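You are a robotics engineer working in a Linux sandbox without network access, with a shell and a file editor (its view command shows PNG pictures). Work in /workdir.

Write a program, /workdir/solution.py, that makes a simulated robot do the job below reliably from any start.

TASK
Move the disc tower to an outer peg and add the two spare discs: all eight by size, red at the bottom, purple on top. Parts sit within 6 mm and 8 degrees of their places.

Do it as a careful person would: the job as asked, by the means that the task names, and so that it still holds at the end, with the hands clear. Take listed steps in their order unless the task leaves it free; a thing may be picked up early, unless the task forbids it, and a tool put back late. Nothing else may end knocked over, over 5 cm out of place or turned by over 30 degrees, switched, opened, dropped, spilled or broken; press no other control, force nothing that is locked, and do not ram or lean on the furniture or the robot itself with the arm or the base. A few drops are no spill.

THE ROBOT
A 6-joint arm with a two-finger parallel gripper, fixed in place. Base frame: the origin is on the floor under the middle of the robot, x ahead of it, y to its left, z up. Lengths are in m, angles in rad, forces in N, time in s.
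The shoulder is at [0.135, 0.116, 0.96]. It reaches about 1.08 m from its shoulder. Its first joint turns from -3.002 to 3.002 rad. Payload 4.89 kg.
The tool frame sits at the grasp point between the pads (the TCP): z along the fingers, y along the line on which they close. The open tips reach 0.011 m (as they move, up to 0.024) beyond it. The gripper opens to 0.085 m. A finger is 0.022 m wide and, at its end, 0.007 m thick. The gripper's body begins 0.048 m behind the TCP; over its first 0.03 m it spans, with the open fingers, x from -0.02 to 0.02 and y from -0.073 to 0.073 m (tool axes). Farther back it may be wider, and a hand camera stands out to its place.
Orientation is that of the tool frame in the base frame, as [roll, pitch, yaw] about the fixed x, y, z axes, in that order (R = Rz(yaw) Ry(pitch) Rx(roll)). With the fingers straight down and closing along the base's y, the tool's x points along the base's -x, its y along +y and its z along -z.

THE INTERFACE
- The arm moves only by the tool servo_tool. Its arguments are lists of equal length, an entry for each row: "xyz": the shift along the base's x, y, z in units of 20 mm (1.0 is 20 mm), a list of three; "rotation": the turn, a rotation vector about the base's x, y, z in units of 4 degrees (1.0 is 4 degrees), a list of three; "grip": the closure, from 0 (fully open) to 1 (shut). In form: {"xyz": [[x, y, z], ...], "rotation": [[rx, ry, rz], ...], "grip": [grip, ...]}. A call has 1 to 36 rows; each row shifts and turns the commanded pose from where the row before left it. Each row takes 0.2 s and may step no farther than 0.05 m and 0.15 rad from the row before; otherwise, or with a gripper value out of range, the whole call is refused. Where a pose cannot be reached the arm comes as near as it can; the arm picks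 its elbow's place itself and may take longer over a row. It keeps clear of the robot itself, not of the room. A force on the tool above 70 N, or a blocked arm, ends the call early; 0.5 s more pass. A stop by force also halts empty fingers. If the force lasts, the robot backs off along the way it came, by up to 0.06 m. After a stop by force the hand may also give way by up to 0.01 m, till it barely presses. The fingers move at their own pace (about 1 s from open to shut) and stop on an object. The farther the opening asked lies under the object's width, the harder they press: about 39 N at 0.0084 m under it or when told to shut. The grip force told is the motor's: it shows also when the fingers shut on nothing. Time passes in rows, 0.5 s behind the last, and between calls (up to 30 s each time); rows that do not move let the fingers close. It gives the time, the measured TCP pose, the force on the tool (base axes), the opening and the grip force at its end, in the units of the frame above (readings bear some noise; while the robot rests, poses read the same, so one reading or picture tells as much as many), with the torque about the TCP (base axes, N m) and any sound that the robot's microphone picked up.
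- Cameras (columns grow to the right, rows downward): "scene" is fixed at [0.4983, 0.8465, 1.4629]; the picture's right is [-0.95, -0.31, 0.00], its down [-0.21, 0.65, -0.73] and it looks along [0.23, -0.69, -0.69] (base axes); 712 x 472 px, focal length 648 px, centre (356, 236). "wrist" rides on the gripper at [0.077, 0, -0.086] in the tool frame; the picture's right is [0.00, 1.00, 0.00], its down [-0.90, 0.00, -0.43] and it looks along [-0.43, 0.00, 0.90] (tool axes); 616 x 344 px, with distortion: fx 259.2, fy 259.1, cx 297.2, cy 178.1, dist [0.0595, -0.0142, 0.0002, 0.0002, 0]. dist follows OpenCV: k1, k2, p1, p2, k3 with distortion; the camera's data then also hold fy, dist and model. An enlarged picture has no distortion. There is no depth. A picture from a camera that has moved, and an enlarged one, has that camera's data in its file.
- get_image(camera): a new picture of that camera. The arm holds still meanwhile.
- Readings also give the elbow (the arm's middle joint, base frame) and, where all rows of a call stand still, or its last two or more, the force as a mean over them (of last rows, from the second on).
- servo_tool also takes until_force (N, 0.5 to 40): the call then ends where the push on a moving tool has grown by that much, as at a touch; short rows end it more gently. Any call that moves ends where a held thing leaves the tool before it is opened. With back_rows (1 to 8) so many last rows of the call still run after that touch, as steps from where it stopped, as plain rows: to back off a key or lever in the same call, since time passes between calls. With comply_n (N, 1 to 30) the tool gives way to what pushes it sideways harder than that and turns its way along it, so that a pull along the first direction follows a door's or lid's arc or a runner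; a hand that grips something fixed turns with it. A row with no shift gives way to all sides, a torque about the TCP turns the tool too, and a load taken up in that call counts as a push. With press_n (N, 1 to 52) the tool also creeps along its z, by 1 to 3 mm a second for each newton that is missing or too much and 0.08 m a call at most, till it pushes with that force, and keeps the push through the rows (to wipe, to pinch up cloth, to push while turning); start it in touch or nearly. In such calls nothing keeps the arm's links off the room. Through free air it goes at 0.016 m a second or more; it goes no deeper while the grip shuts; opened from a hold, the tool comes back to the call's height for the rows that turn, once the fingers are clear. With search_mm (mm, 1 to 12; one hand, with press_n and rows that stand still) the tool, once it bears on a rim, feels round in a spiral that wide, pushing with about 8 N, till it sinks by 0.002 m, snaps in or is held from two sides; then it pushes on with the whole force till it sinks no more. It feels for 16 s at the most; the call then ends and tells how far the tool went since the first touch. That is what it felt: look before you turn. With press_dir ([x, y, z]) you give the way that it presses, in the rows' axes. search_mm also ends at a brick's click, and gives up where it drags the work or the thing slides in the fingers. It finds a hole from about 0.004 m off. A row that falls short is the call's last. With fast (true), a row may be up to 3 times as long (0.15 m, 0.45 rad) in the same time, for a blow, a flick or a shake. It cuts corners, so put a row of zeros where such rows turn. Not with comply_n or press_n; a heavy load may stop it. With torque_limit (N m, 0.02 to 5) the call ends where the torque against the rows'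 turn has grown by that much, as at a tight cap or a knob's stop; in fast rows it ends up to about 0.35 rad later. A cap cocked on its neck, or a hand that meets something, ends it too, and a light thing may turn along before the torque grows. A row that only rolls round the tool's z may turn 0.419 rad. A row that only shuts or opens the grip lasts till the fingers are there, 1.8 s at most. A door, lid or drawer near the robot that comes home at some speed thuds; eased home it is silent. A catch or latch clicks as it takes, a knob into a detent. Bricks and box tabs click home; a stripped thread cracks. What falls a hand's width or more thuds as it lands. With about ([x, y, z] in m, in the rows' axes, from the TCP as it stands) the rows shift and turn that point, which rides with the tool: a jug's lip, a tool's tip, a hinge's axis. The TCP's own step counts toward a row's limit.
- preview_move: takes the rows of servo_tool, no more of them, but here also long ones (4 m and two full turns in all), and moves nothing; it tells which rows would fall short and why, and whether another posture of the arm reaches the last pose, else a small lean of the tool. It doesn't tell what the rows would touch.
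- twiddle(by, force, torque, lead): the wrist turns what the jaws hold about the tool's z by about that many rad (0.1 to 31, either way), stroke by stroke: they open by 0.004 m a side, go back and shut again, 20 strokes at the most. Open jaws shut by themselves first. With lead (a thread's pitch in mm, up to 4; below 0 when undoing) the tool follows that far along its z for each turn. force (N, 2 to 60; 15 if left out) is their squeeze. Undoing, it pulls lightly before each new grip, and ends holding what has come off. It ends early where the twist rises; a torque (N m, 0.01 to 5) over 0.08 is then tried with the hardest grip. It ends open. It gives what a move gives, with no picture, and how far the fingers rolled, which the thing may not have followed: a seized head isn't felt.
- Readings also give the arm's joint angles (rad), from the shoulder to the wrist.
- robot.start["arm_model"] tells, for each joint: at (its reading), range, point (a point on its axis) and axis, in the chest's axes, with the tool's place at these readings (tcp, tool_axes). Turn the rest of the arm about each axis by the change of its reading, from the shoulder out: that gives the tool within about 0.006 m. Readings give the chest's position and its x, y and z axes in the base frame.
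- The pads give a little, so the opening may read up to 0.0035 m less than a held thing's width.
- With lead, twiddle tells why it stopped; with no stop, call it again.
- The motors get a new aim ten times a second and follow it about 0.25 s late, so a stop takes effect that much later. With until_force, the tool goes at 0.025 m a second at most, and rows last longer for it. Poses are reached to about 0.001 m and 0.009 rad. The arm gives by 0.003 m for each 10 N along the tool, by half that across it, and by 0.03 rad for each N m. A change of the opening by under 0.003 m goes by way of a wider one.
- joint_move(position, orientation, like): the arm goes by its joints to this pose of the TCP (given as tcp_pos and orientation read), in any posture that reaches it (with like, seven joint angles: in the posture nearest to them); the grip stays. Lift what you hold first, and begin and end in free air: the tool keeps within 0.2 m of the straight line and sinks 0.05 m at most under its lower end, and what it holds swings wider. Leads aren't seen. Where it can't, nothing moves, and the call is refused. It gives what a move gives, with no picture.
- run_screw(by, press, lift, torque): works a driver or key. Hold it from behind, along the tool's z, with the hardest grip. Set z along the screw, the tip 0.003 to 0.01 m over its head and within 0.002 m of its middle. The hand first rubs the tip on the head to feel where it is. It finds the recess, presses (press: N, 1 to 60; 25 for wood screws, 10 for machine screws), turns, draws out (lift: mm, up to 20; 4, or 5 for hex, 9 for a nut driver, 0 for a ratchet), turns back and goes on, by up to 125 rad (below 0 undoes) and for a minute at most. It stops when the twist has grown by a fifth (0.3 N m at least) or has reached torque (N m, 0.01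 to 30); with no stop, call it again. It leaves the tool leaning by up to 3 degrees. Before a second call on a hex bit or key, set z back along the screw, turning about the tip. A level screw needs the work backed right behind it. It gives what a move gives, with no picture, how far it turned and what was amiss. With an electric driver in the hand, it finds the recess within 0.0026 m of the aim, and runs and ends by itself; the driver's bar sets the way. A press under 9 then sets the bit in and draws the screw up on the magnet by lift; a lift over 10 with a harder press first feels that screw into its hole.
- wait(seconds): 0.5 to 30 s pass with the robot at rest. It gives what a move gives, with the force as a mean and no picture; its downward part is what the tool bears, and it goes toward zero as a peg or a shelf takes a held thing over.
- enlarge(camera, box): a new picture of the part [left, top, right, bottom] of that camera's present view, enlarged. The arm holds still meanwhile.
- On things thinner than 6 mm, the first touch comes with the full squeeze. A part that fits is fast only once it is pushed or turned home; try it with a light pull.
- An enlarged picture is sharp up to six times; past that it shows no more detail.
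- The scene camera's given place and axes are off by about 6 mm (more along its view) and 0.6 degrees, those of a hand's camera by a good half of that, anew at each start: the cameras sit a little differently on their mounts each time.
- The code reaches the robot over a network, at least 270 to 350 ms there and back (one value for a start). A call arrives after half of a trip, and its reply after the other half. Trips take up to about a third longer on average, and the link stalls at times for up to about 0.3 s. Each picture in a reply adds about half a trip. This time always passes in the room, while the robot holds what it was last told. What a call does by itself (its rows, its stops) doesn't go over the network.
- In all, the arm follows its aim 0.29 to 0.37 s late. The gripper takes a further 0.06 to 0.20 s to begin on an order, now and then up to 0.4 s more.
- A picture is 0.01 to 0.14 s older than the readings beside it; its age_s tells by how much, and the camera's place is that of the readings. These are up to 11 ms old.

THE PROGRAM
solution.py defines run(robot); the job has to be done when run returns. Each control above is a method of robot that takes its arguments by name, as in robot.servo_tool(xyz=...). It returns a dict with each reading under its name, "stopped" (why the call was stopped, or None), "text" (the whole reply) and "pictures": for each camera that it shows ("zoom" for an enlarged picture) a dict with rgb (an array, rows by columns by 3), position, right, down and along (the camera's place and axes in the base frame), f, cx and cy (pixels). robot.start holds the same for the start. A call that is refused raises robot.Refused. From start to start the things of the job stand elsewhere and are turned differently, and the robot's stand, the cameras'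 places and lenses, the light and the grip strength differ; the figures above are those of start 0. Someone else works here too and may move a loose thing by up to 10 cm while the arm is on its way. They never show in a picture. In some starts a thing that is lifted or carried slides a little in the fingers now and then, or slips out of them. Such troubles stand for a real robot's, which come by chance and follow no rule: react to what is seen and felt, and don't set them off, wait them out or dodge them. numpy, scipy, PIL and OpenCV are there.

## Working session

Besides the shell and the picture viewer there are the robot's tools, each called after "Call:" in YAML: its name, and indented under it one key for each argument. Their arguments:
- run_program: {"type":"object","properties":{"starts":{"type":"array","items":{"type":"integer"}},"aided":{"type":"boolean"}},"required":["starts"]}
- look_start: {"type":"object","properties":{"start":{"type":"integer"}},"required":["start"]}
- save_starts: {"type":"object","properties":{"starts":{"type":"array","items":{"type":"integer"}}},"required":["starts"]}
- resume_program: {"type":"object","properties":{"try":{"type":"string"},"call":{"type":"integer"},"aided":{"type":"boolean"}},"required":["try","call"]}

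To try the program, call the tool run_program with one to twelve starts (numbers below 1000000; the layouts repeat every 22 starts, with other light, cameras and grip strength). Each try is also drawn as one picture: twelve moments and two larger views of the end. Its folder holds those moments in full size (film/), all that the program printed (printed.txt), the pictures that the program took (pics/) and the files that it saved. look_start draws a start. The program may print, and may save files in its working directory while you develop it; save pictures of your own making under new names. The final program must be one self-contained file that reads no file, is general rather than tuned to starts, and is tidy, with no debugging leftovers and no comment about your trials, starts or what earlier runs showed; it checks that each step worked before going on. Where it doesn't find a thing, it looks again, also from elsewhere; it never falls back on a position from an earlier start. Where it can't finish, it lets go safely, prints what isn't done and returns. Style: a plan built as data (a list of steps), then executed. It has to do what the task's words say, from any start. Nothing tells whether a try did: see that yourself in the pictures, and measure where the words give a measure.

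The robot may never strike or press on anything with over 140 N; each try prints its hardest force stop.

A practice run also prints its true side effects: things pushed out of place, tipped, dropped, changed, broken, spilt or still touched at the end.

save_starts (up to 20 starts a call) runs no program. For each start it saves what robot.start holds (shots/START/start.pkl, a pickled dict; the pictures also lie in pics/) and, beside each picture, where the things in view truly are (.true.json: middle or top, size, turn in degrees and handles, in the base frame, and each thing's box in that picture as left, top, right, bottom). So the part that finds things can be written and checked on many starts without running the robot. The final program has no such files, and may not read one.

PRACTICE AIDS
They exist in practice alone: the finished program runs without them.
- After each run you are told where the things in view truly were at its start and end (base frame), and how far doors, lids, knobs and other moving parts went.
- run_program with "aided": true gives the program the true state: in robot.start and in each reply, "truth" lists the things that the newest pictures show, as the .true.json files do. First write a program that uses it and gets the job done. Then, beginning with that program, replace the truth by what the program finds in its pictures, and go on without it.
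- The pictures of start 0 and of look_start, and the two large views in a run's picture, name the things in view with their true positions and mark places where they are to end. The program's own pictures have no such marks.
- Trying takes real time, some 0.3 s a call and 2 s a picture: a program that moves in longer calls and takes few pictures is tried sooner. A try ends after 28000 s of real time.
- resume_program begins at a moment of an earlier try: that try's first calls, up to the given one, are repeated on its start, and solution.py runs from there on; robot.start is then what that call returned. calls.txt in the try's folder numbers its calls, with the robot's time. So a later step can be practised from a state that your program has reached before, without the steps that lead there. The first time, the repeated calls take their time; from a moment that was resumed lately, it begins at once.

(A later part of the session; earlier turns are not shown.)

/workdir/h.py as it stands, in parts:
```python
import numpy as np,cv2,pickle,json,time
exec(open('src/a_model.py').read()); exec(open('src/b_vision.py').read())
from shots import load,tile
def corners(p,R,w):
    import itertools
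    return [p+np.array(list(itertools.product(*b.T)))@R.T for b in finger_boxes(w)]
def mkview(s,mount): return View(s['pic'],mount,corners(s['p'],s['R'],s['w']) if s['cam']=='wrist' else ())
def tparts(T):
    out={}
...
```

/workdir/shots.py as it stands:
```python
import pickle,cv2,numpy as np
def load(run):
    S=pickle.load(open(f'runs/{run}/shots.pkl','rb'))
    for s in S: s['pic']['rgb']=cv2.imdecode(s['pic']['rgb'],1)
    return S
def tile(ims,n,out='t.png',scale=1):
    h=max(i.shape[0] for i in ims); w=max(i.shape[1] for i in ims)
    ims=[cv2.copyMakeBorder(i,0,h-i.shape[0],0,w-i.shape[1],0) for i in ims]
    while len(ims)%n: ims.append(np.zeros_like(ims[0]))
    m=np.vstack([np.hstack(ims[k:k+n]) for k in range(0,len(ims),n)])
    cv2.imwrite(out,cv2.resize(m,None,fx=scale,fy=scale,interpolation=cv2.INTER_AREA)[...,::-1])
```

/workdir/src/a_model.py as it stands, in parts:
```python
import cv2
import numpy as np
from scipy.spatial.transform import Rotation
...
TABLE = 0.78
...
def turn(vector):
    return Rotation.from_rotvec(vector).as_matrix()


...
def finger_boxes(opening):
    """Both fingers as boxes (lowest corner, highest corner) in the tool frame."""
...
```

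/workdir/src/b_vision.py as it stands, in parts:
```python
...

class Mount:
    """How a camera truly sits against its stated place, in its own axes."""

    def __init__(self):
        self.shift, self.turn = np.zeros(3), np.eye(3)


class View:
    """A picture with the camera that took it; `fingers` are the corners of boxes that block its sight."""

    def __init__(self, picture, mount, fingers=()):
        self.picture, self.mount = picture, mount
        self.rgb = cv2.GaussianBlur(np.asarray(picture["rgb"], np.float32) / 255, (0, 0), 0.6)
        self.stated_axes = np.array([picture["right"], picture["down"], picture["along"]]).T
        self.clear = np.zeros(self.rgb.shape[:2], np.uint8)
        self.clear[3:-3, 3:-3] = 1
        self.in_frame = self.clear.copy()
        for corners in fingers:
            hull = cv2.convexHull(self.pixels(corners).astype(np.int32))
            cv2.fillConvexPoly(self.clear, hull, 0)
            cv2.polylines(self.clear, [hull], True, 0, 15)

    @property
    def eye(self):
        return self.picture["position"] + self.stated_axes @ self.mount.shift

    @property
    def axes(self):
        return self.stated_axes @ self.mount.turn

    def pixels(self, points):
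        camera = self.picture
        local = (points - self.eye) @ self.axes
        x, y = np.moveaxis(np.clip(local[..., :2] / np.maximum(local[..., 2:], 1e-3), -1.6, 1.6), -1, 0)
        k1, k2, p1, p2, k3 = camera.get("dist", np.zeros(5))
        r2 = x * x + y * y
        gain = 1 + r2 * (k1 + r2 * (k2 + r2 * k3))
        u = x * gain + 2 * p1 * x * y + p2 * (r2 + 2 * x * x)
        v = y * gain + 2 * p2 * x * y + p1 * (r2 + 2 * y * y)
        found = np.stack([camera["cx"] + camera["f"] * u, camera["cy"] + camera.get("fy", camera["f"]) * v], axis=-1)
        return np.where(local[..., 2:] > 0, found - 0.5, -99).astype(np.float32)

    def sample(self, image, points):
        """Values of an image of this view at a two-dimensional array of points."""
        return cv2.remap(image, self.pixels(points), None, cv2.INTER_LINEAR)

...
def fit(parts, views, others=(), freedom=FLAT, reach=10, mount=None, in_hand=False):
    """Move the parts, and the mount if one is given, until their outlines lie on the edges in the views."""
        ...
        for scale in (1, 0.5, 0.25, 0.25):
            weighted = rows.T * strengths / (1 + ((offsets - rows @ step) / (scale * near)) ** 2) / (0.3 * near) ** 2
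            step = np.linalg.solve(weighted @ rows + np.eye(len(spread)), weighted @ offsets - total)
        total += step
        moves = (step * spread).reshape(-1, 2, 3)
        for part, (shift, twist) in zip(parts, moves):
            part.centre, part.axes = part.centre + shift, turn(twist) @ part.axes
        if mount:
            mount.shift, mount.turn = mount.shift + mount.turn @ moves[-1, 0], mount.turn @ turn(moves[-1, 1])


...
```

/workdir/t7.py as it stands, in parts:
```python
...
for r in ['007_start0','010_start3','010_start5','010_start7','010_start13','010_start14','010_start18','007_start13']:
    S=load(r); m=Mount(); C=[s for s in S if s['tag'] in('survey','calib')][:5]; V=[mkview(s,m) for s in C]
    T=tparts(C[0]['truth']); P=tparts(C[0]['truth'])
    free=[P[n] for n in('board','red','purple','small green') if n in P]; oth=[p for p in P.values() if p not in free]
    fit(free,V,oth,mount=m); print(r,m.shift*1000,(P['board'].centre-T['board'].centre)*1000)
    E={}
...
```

```bash
cd /workdir && cat > t8.py <<'E'
from h import *
np.set_printoptions(precision=2,suppress=True,linewidth=170)
for r in ['007_start0','010_start3','010_start5','010_start7','010_start13','010_start14','010_start18','007_start13','007_start14']:
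    S=[s for s in load(r) if s['cam']=='wrist']
    def reg(S):
        A=np.vstack([np.c_[s['R'],np.eye(3)] for s in S]); y=np.hstack([s['pic']['position']-s['p'] for s in S])
        x=np.linalg.lstsq(A,y,rcond=None)[0]; return x*1000,(A@x-y).reshape(-1,3).std(0)*1000
    M0=np.array([[0,1,0],[-.902,0,-.431],[-.431,0,.902]]).T
    A=np.vstack([np.c_[s['R'],np.eye(3)] for s in S]); y=np.hstack([Rotation.from_matrix(np.array([s['pic'][k] for k in('right','down','along')]).T@M0.T@s['R'].T).as_rotvec() for s in S])
    x=np.linalg.lstsq(A,y,rcond=None)[0]
    print(r,*reg(S),'first5',reg(S[:5])[0][3:],'rot',np.degrees(x),np.degrees(A@x-y).std().round(3))
    e=np.array([np.array(s['truth'][n]['centre'])-s['p'] for s in S if s['tag'].split()[0] in('held','lifted') and (n:=s['tag'].split(' ',1)[1]+' disc') in s['truth']]); Y=np.array([s['R'][:,1] for s in S if s['tag'].split()[0] in('held','lifted') and s['tag'].split(' ',1)[1]+' disc' in s['truth']])
    print('     truth-tcp lateral',((e*Y).sum(1)*1000).mean().round(2),((e*Y).sum(1)*1000).std().round(2), np.linalg.lstsq(Y[:,:2],(e*Y).sum(1)*1000,rcond=None)[0])
E
python t8.py
```

```text
007_start0 [ 76.74  -0.11 -86.15   1.43   0.19   0.08] [0.18 0.32 0.19] first5 [ 1.14  0.04 -0.54] rot [-0.05  0.02 -0.02 -0.07  0.05 -0.09] 0.049
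     truth-tcp lateral -0.23 0.49 [1.79 0.85]
010_start3 [ 77.16  -0.04 -85.57   1.18   0.68   0.81] [0.22 0.19 0.23] first5 [1.23 0.64 1.27] rot [-0.05  0.07 -0.03 -0.02  0.02 -0.02] 0.04
     truth-tcp lateral 0.18 0.25 [0.09 0.29]
010_start5 [ 76.98  -0.24 -85.71   1.32   0.61   0.57] [0.25 0.2  0.17] first5 [1.17 0.74 0.45] rot [-0.05  0.01  0.08 -0.09 -0.11  0.06] 0.048
     truth-tcp lateral 0.12 0.26 [-0.3  -0.16]
010_start7 [ 76.97  -0.14 -86.02   1.58  -0.58   0.33] [0.32 0.21 0.24] first5 [ 1.2  -0.53  0.6 ] rot [ 0.01  0.05  0.06  0.   -0.02  0.03] 0.043
     truth-tcp lateral 0.14 0.38 [0.52 0.17]
010_start13 [ 76.77  -0.01 -86.17   1.09  -0.02   0.07] [0.21 0.24 0.27] first5 [ 1.03  0.02 -0.13] rot [-0.01  0.03  0.02 -0.02 -0.06  0.06] 0.056
     truth-tcp lateral -0.03 0.39 [0.13 0.27]
010_start14 [ 76.74   0.09 -86.13   0.22  -1.13   0.02] [0.23 0.25 0.19] first5 [-0.   -1.03 -0.51] rot [-0.05  0.04 -0.07 -0.02 -0.08 -0.13] 0.06
     truth-tcp lateral 0.06 0.24 [-0.05  0.11]
010_start18 [ 76.92  -0.   -85.97  -1.26  -0.77   0.36] [0.19 0.18 0.19] first5 [-1.09 -0.65 -0.27] rot [-0.02  0.06 -0.06  0.    0.03 -0.1 ] 0.05
     truth-tcp lateral 0.05 0.28 [-0.35 -0.37]
007_start13 [ 76.69   0.05 -86.24   1.02  -0.06  -0.08] [0.2  0.23 0.25] first5 [ 1.08 -0.15 -0.23] rot [-0.    0.04  0.01 -0.01 -0.05  0.02] 0.056
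     truth-tcp lateral 0.14 0.33 [-0.06  0.16]
007_start14 [ 77.13  -0.13 -86.21   0.62  -0.85   0.33] [0.25 0.37 0.17] first5 [-0.09 -1.05  0.62] rot [-0.09  0.02 -0.03 -0.07 -0.08 -0.13] 0.062
     truth-tcp lateral -0.28 0.0 [ 0.14 -0.24]
```

```bash
cd /workdir && python - <<'E'
s=open('src/b_vision.py').read()
a=s.index("class Mount:"); b=s.index("    def pixels(self")
s=s[:a]+'''class Mount:
    """A camera's place and axes on its carrier; it starts as stated in a picture and is then fitted."""

    def __init__(self, picture, origin=np.zeros(3), frame=np.eye(3)):
        self.place = frame.T @ (picture["position"] - origin)
        axes = frame.T @ np.array([picture["right"], picture["down"], picture["along"]]).T
        self.axes = Rotation.from_matrix(axes).as_matrix()


class View:
    """A picture, with the pose of its camera's carrier and, for the hand's camera, the fingers' opening."""

    def __init__(self, picture, mount, origin=np.zeros(3), frame=np.eye(3), opening=None):
        self.picture, self.mount, self.origin, self.frame = picture, mount, origin, frame
        self.rgb = cv2.GaussianBlur(np.asarray(picture["rgb"], np.float32) / 255, (0, 0), 0.6)
        self.in_frame = np.zeros(self.rgb.shape[:2], np.uint8)
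        self.in_frame[3:-3, 3:-3] = 1
        self.clear = self.in_frame.copy()
        for box in finger_boxes(opening) if opening is not None else ():
            corners = origin + np.array(list(itertools.product(*box.T))) @ frame.T
            hull = cv2.convexHull(self.pixels(corners).astype(np.int32))
            cv2.fillConvexPoly(self.clear, hull, 0)
            cv2.polylines(self.clear, [hull], True, 0, 15)

    @property
    def eye(self):
        return self.origin + self.frame @ self.mount.place

    @property
    def axes(self):
        return self.frame @ self.mount.axes

'''+s[b:]
s=s.replace("mount.shift, mount.turn = mount.shift + mount.turn @ moves[-1, 0], mount.turn @ turn(moves[-1, 1])","mount.place, mount.axes = mount.place + mount.axes @ moves[-1, 0], mount.axes @ turn(moves[-1, 1])")
open('src/b_vision.py','w').write(s)
s=open('src/a_model.py').read().replace("import cv2\n","import itertools\n\nimport cv2\n",1); open('src/a_model.py','w').write(s)
s=open('h.py').read()
s=s.replace("View(s['pic'],mount,corners(s['p'],s['R'],s['w']) if s['cam']=='wrist' else ())","View(s['pic'],mount,s['p'],s['R'],s['w']) if s['cam']=='wrist' else View(s['pic'],mount)")
open('h.py','w').write(s)
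s=open('t7.py').read()
s=s.replace("m=Mount(); C=[s for s in S if s['tag'] in('survey','calib')][:5];","C=[s for s in S if s['tag'] in('survey','calib')][:5]; m=Mount(C[0]['pic'],C[0]['p'],C[0]['R']);").replace("m.shift*1000","m.place*1000")
open('t7.py','w').write(s)
E
python t7.py | grep -v lifted
```

```text
007_start0 [ 76.8  -0.1 -83.7] [-0.1  0.   0. ]
     board 22 [-1.3  0.5  0.9] [0.4 0.3 0. ]
     held y 14 0.8 0.2
     held fwd,lat,up,dlean,sup 14 [-0.8  1.1 -0.6  0.1  0.8] [0.7 0.4 0.3 0.4 0.1]
     disc 14 [-1.4  0.3  1. ] [0.5 0.3 0. ]
     preplace y 8 0.9 0.2
     preplace fwd,lat,up,dlean,sup 8 [ 0.7  1.3 -0.6  0.3  0.9] [1.  0.4 0.4 0.4 0. ]
010_start3 [ 75.8   2.9 -82.8] [-0.4  0.6  0. ]
     board 5 [-1.   0.6  1. ] [0.4 0.4 0. ]
     held y 5 0.6 0.0
     held fwd,lat,up,dlean,sup 5 [-1.2  0.4 -0.2  0.5  0.8] [0.7 0.1 0.4 0.2 0.1]
     disc 5 [-1.2 -0.1  1. ] [0.2 0.6 0. ]
010_start5 [ 80.2   3.  -83.9] [-1.1 -0.1  0. ]
     board 5 [-1.3  0.2  0.8] [0.1 0.1 0. ]
     held y 5 0.7 0.0
     held fwd,lat,up,dlean,sup 5 [-0.6  0.7 -0.7  0.2  0.8] [0.5 0.2 0.4 0.3 0.1]
     disc 5 [-1.8 -0.2  1. ] [0.4 0.4 0. ]
010_start7 [ 78.4   2.4 -90.4] [-0.1  0.1  0. ]
     board 5 [-0.2  0.4  1. ] [0.3 0.3 0. ]
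     held y 5 -0.0 0.1
     held fwd,lat,up,dlean,sup 5 [-1.3  0.1  0.1  0.2  0.8] [0.6 0.4 0.3 0.3 0. ]
     disc 5 [-1.1 -0.1  1. ] [0.3 0.3 0. ]
010_start13 [ 80.3   0.6 -90.7] [-0.5 -0.3 -0. ]
     board 5 [ 0.2 -1.3  1. ] [0.3 0.3 0. ]
     held y 5 0.6 0.1
     held fwd,lat,up,dlean,sup 5 [-1.9  0.4 -0.3  0.   0.9] [0.7 0.4 0.1 0.3 0.1]
     disc 5 [-1.8 -0.1  1. ] [0.5 0.9 0. ]
010_start14 [ 79.   -3.3 -86.4] [-0.7  0.   0. ]
     board 5 [-0.5  0.9  1. ] [0.1 0.1 0. ]
     held y 5 0.4 0.1
     held fwd,lat,up,dlean,sup 5 [-1.3  0.2 -0.   0.3  0.9] [0.8 0.3 0.3 0.2 0.1]
     disc 5 [-1.2 -0.   1. ] [0.5 0.1 0. ]
010_start18 [ 79.8   0.8 -86. ] [-0.6 -0.1 -0. ]
     board 5 [-1.  -0.4  1. ] [0.2 0.1 0. ]
     held y 5 0.5 0.1
     held fwd,lat,up,dlean,sup 5 [-1.5  0.7 -0.4  0.2  0.8] [0.6 0.1 0.3 0.4 0.1]
     disc 5 [-1.5 -0.   1. ] [0.2 0.5 0. ]
007_start13 [ 80.7   1.7 -90.8] [-0.4 -0.5  0. ]
     board 22 [-1.1 -0.3  0.9] [0.9 1.  0.1]
     held y 14 1.0 0.1
     held fwd,lat,up,dlean,sup 14 [-2.3  0.9 -0.2  0.1  0.9] [0.8 0.3 0.3 0.3 0.1]
     disc 15 [-1.9 -0.2  1. ] [0.6 0.8 0. ]
     preplace y 8 1.1 0.1
     preplace fwd,lat,up,dlean,sup 8 [-0.7  1.1 -0.3  0.7  0.9] [1.1 0.4 0.3 0.4 0. ]
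```

```bash
cd /workdir && cat > t9.py <<'E'
from h import *
ims=[]
def plane(c,z,half=.36,cell=.002):
    t=np.arange(-half,half,cell); X,Y=np.meshgrid(-t,-t,indexing='ij'); return np.dstack([X+c[0],Y+c[1],X*0+z])
for r in ['007_start0','010_start3','010_start5','010_start7','010_start14']:
    S=load(r); C=[s for s in S if s['tag'] in('survey','calib')][:5]; m=Mount(C[0]['pic'],C[0]['p'],C[0]['R']); V=[mkview(s,m) for s in C]
    P=tparts(C[0]['truth']); free=[P[n] for n in('board','red','purple','small green') if n in P]; oth=[p for p in P.values() if p not in free]
    fit(free,V,oth,mount=m); G=plane(P['board'].centre,TABLE+.002)
    T=np.array([v.sample(v.rgb,G) for v in V]); ok=np.array([cv2.erode(v.sample(v.clear,G),np.ones((7,7)))>0 for v in V])
    L=np.log(T.mean(-1)+.06); D=np.array([cv2.morphologyEx(cv2.GaussianBlur(l,(0,0),.7),cv2.MORPH_GRADIENT,np.ones((7,7))) for l in L])
    D[~ok]=np.inf; Ds=np.sort(D,0); mn=Ds[0]
    T[~ok]=np.nan; med=np.nan_to_num(np.nanmedian(T,0))
    Lm=np.log(med.mean(-1)+.06); g=cv2.morphologyEx(cv2.GaussianBlur(Lm,(0,0),.7),cv2.MORPH_GRADIENT,np.ones((7,7)))
    col=lambda x:cv2.applyColorMap((np.clip(x/.5,0,1)*255).astype('u1'),cv2.COLORMAP_JET)[...,::-1]
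    ims+=[(np.nan_to_num(T[0])**.7*255).astype('u1'),(med**.7*255).astype('u1'),col(mn),col(Ds[1]),col(g)]
tile(ims,5)
E
python t9.py 2>/dev/null
```

```text
(no output)
```

View /workdir/t.png

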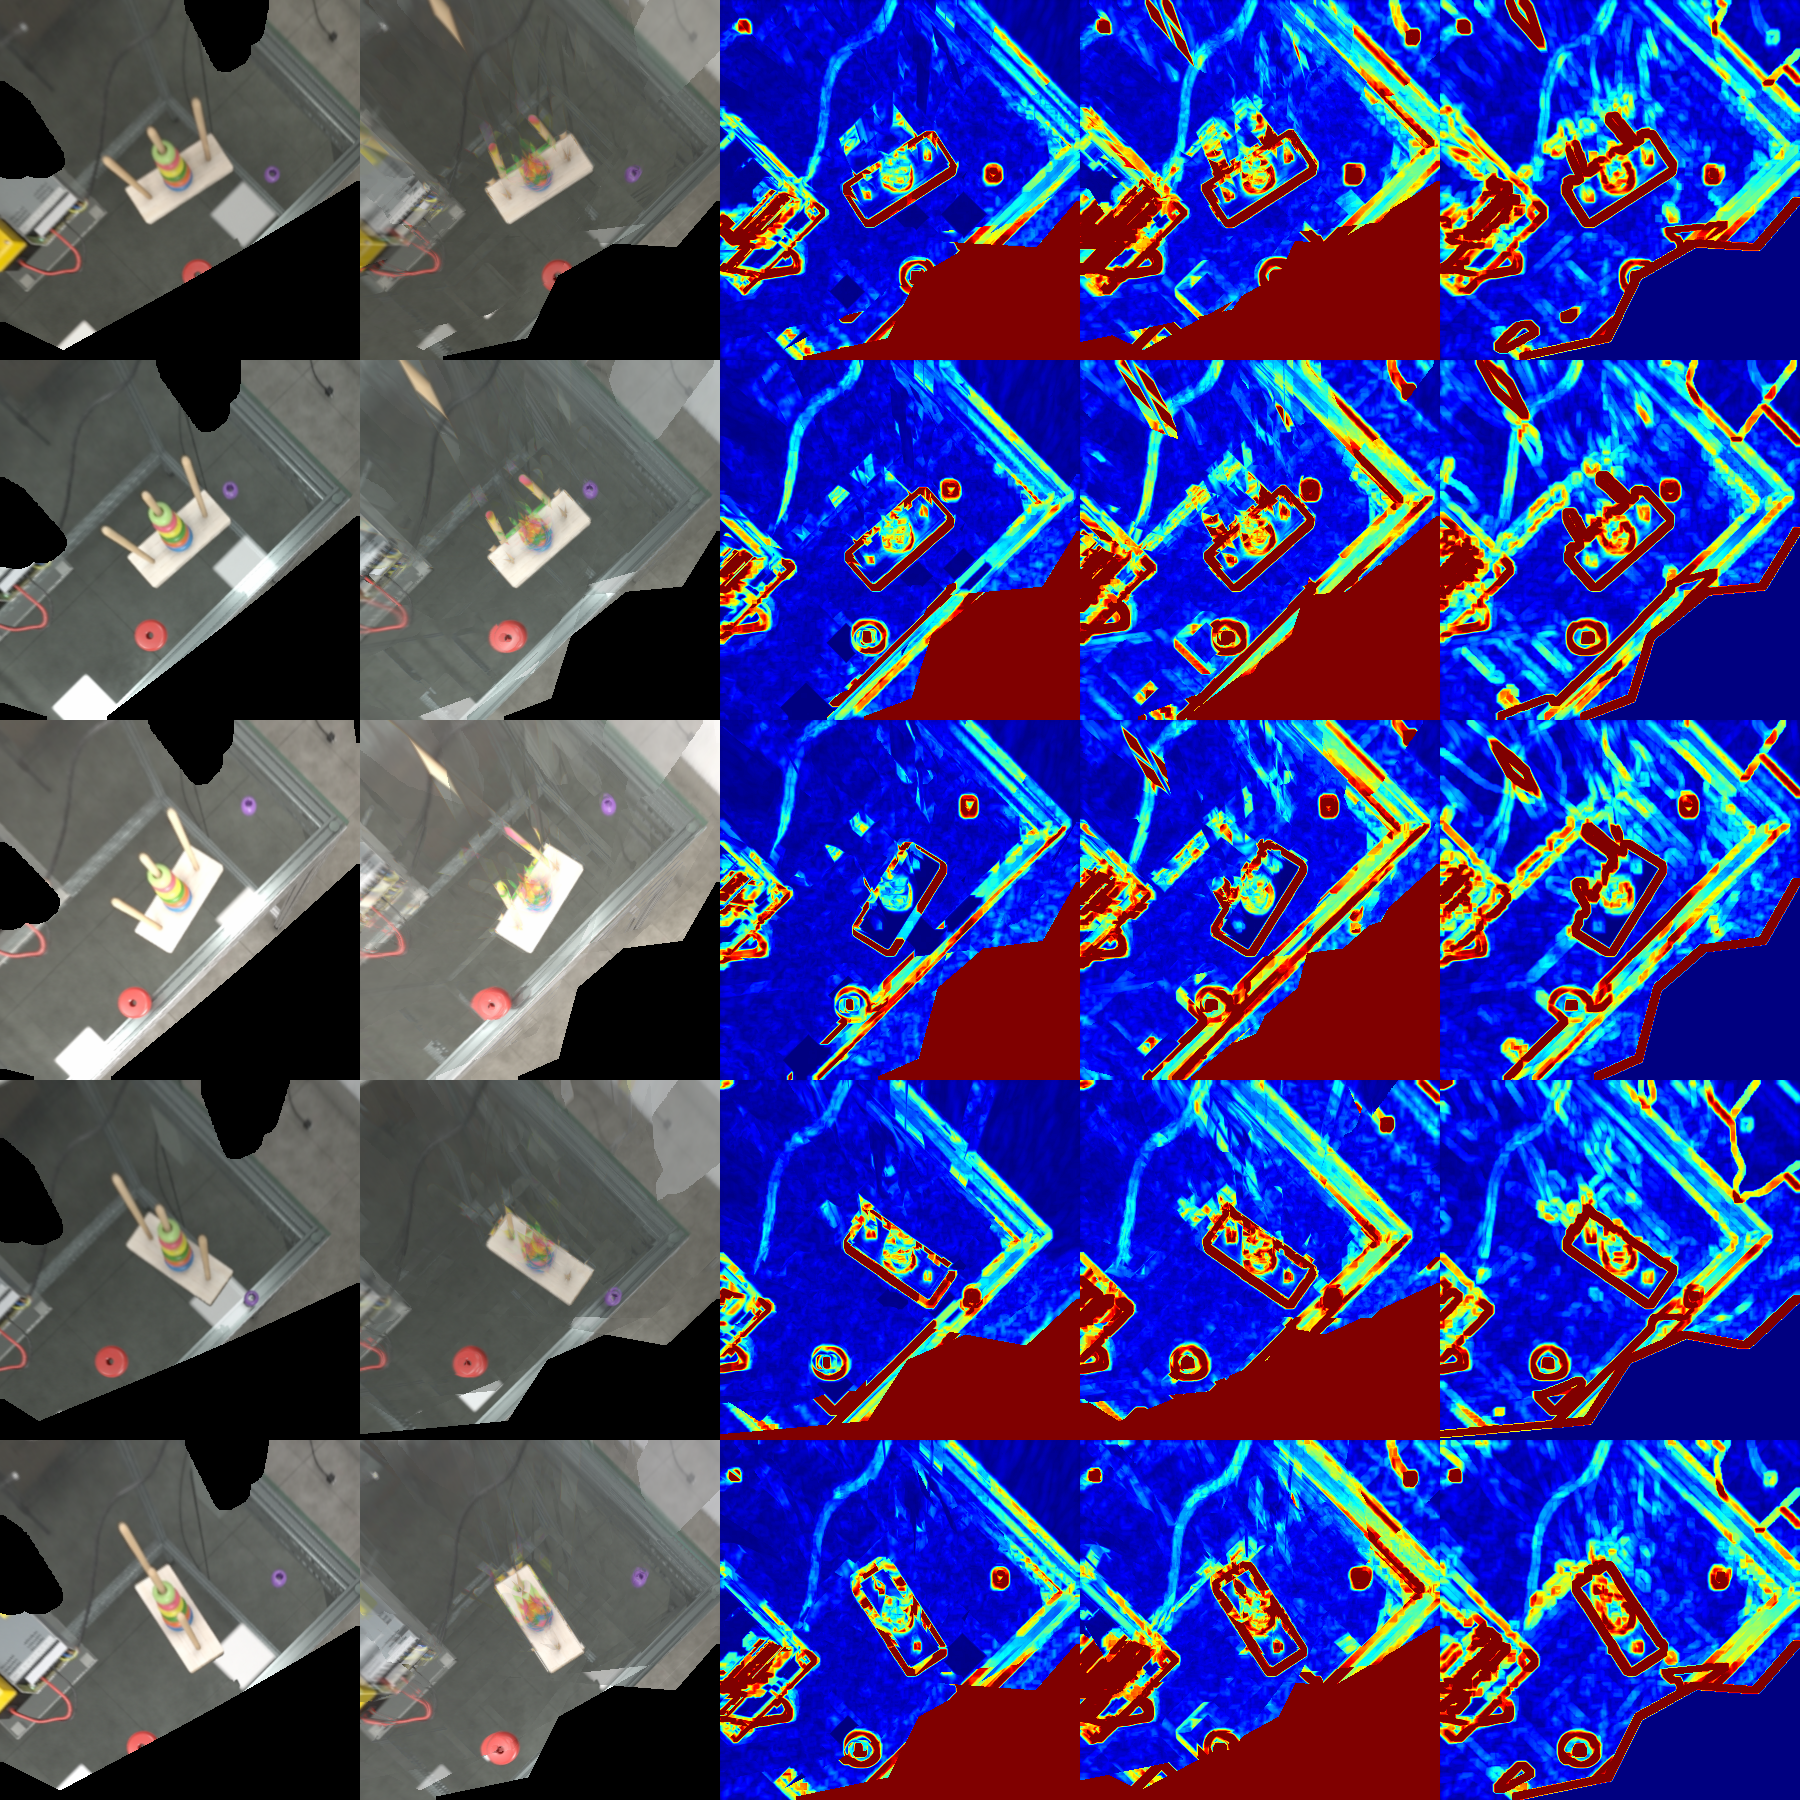

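```bash
cd /workdir && cat > t9.py <<'E'
from h import *
ims=[]
def plane(c,z,half=.36,cell=.002):
    t=np.arange(-half,half,cell); X,Y=np.meshgrid(-t,-t,indexing='ij'); return np.dstack([X+c[0],Y+c[1],X*0+z])
def busy(V,G):
    out=[]
    for v in V:
        b=v.sample(v.rgb,G).mean(-1); ok=cv2.erode(v.sample(v.clear,G)*(b<.93),np.ones((7,7)))>0
        out.append(np.where(ok,cv2.morphologyEx(cv2.GaussianBlur(np.log(b+.06),(0,0),.7),cv2.MORPH_GRADIENT,np.ones((7,7))),np.inf))
    return np.sort(out,0)
for r in ['007_start0','010_start3','010_start5','010_start14']:
    S=load(r); C=[s for s in S if s['tag'] in('survey','calib')][:5]; m=Mount(C[0]['pic'],C[0]['p'],C[0]['R']); V=[mkview(s,m) for s in C]
    P=tparts(C[0]['truth']); free=[P[n] for n in('board','red','purple','small green') if n in P]; oth=[p for p in P.values() if p not in free]
    fit(free,V,oth,mount=m); c=P['board'].centre
    col=lambda x:cv2.applyColorMap((np.clip(x/.5,0,1)*255).astype('u1'),cv2.COLORMAP_JET)[...,::-1]
    b=busy(V,plane(c,TABLE+.002)); print(np.percentile(b[0][np.isfinite(b[0])],[25,50]))
    blocked=cv2.morphologyEx((b[0]>.11).astype('u1'),cv2.MORPH_OPEN,np.ones((3,3)))
    room=cv2.distanceTransform(1-blocked,cv2.DIST_L2,5)*.002
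    ims+=[col(b[0]),col(room*5)]
    for z in(.03,.06):
        b=busy(V,plane(c,TABLE+z)); ims.append(col(np.where(np.isfinite(b[1]),b[0],0)))
tile(ims,4)
E
python t9.py 2>/dev/null
```

```text
[0.02875334 0.04876447]
[0.02948281 0.05020261]
[0.03091621 0.05014729]
[0.02955556 0.04864192]
```

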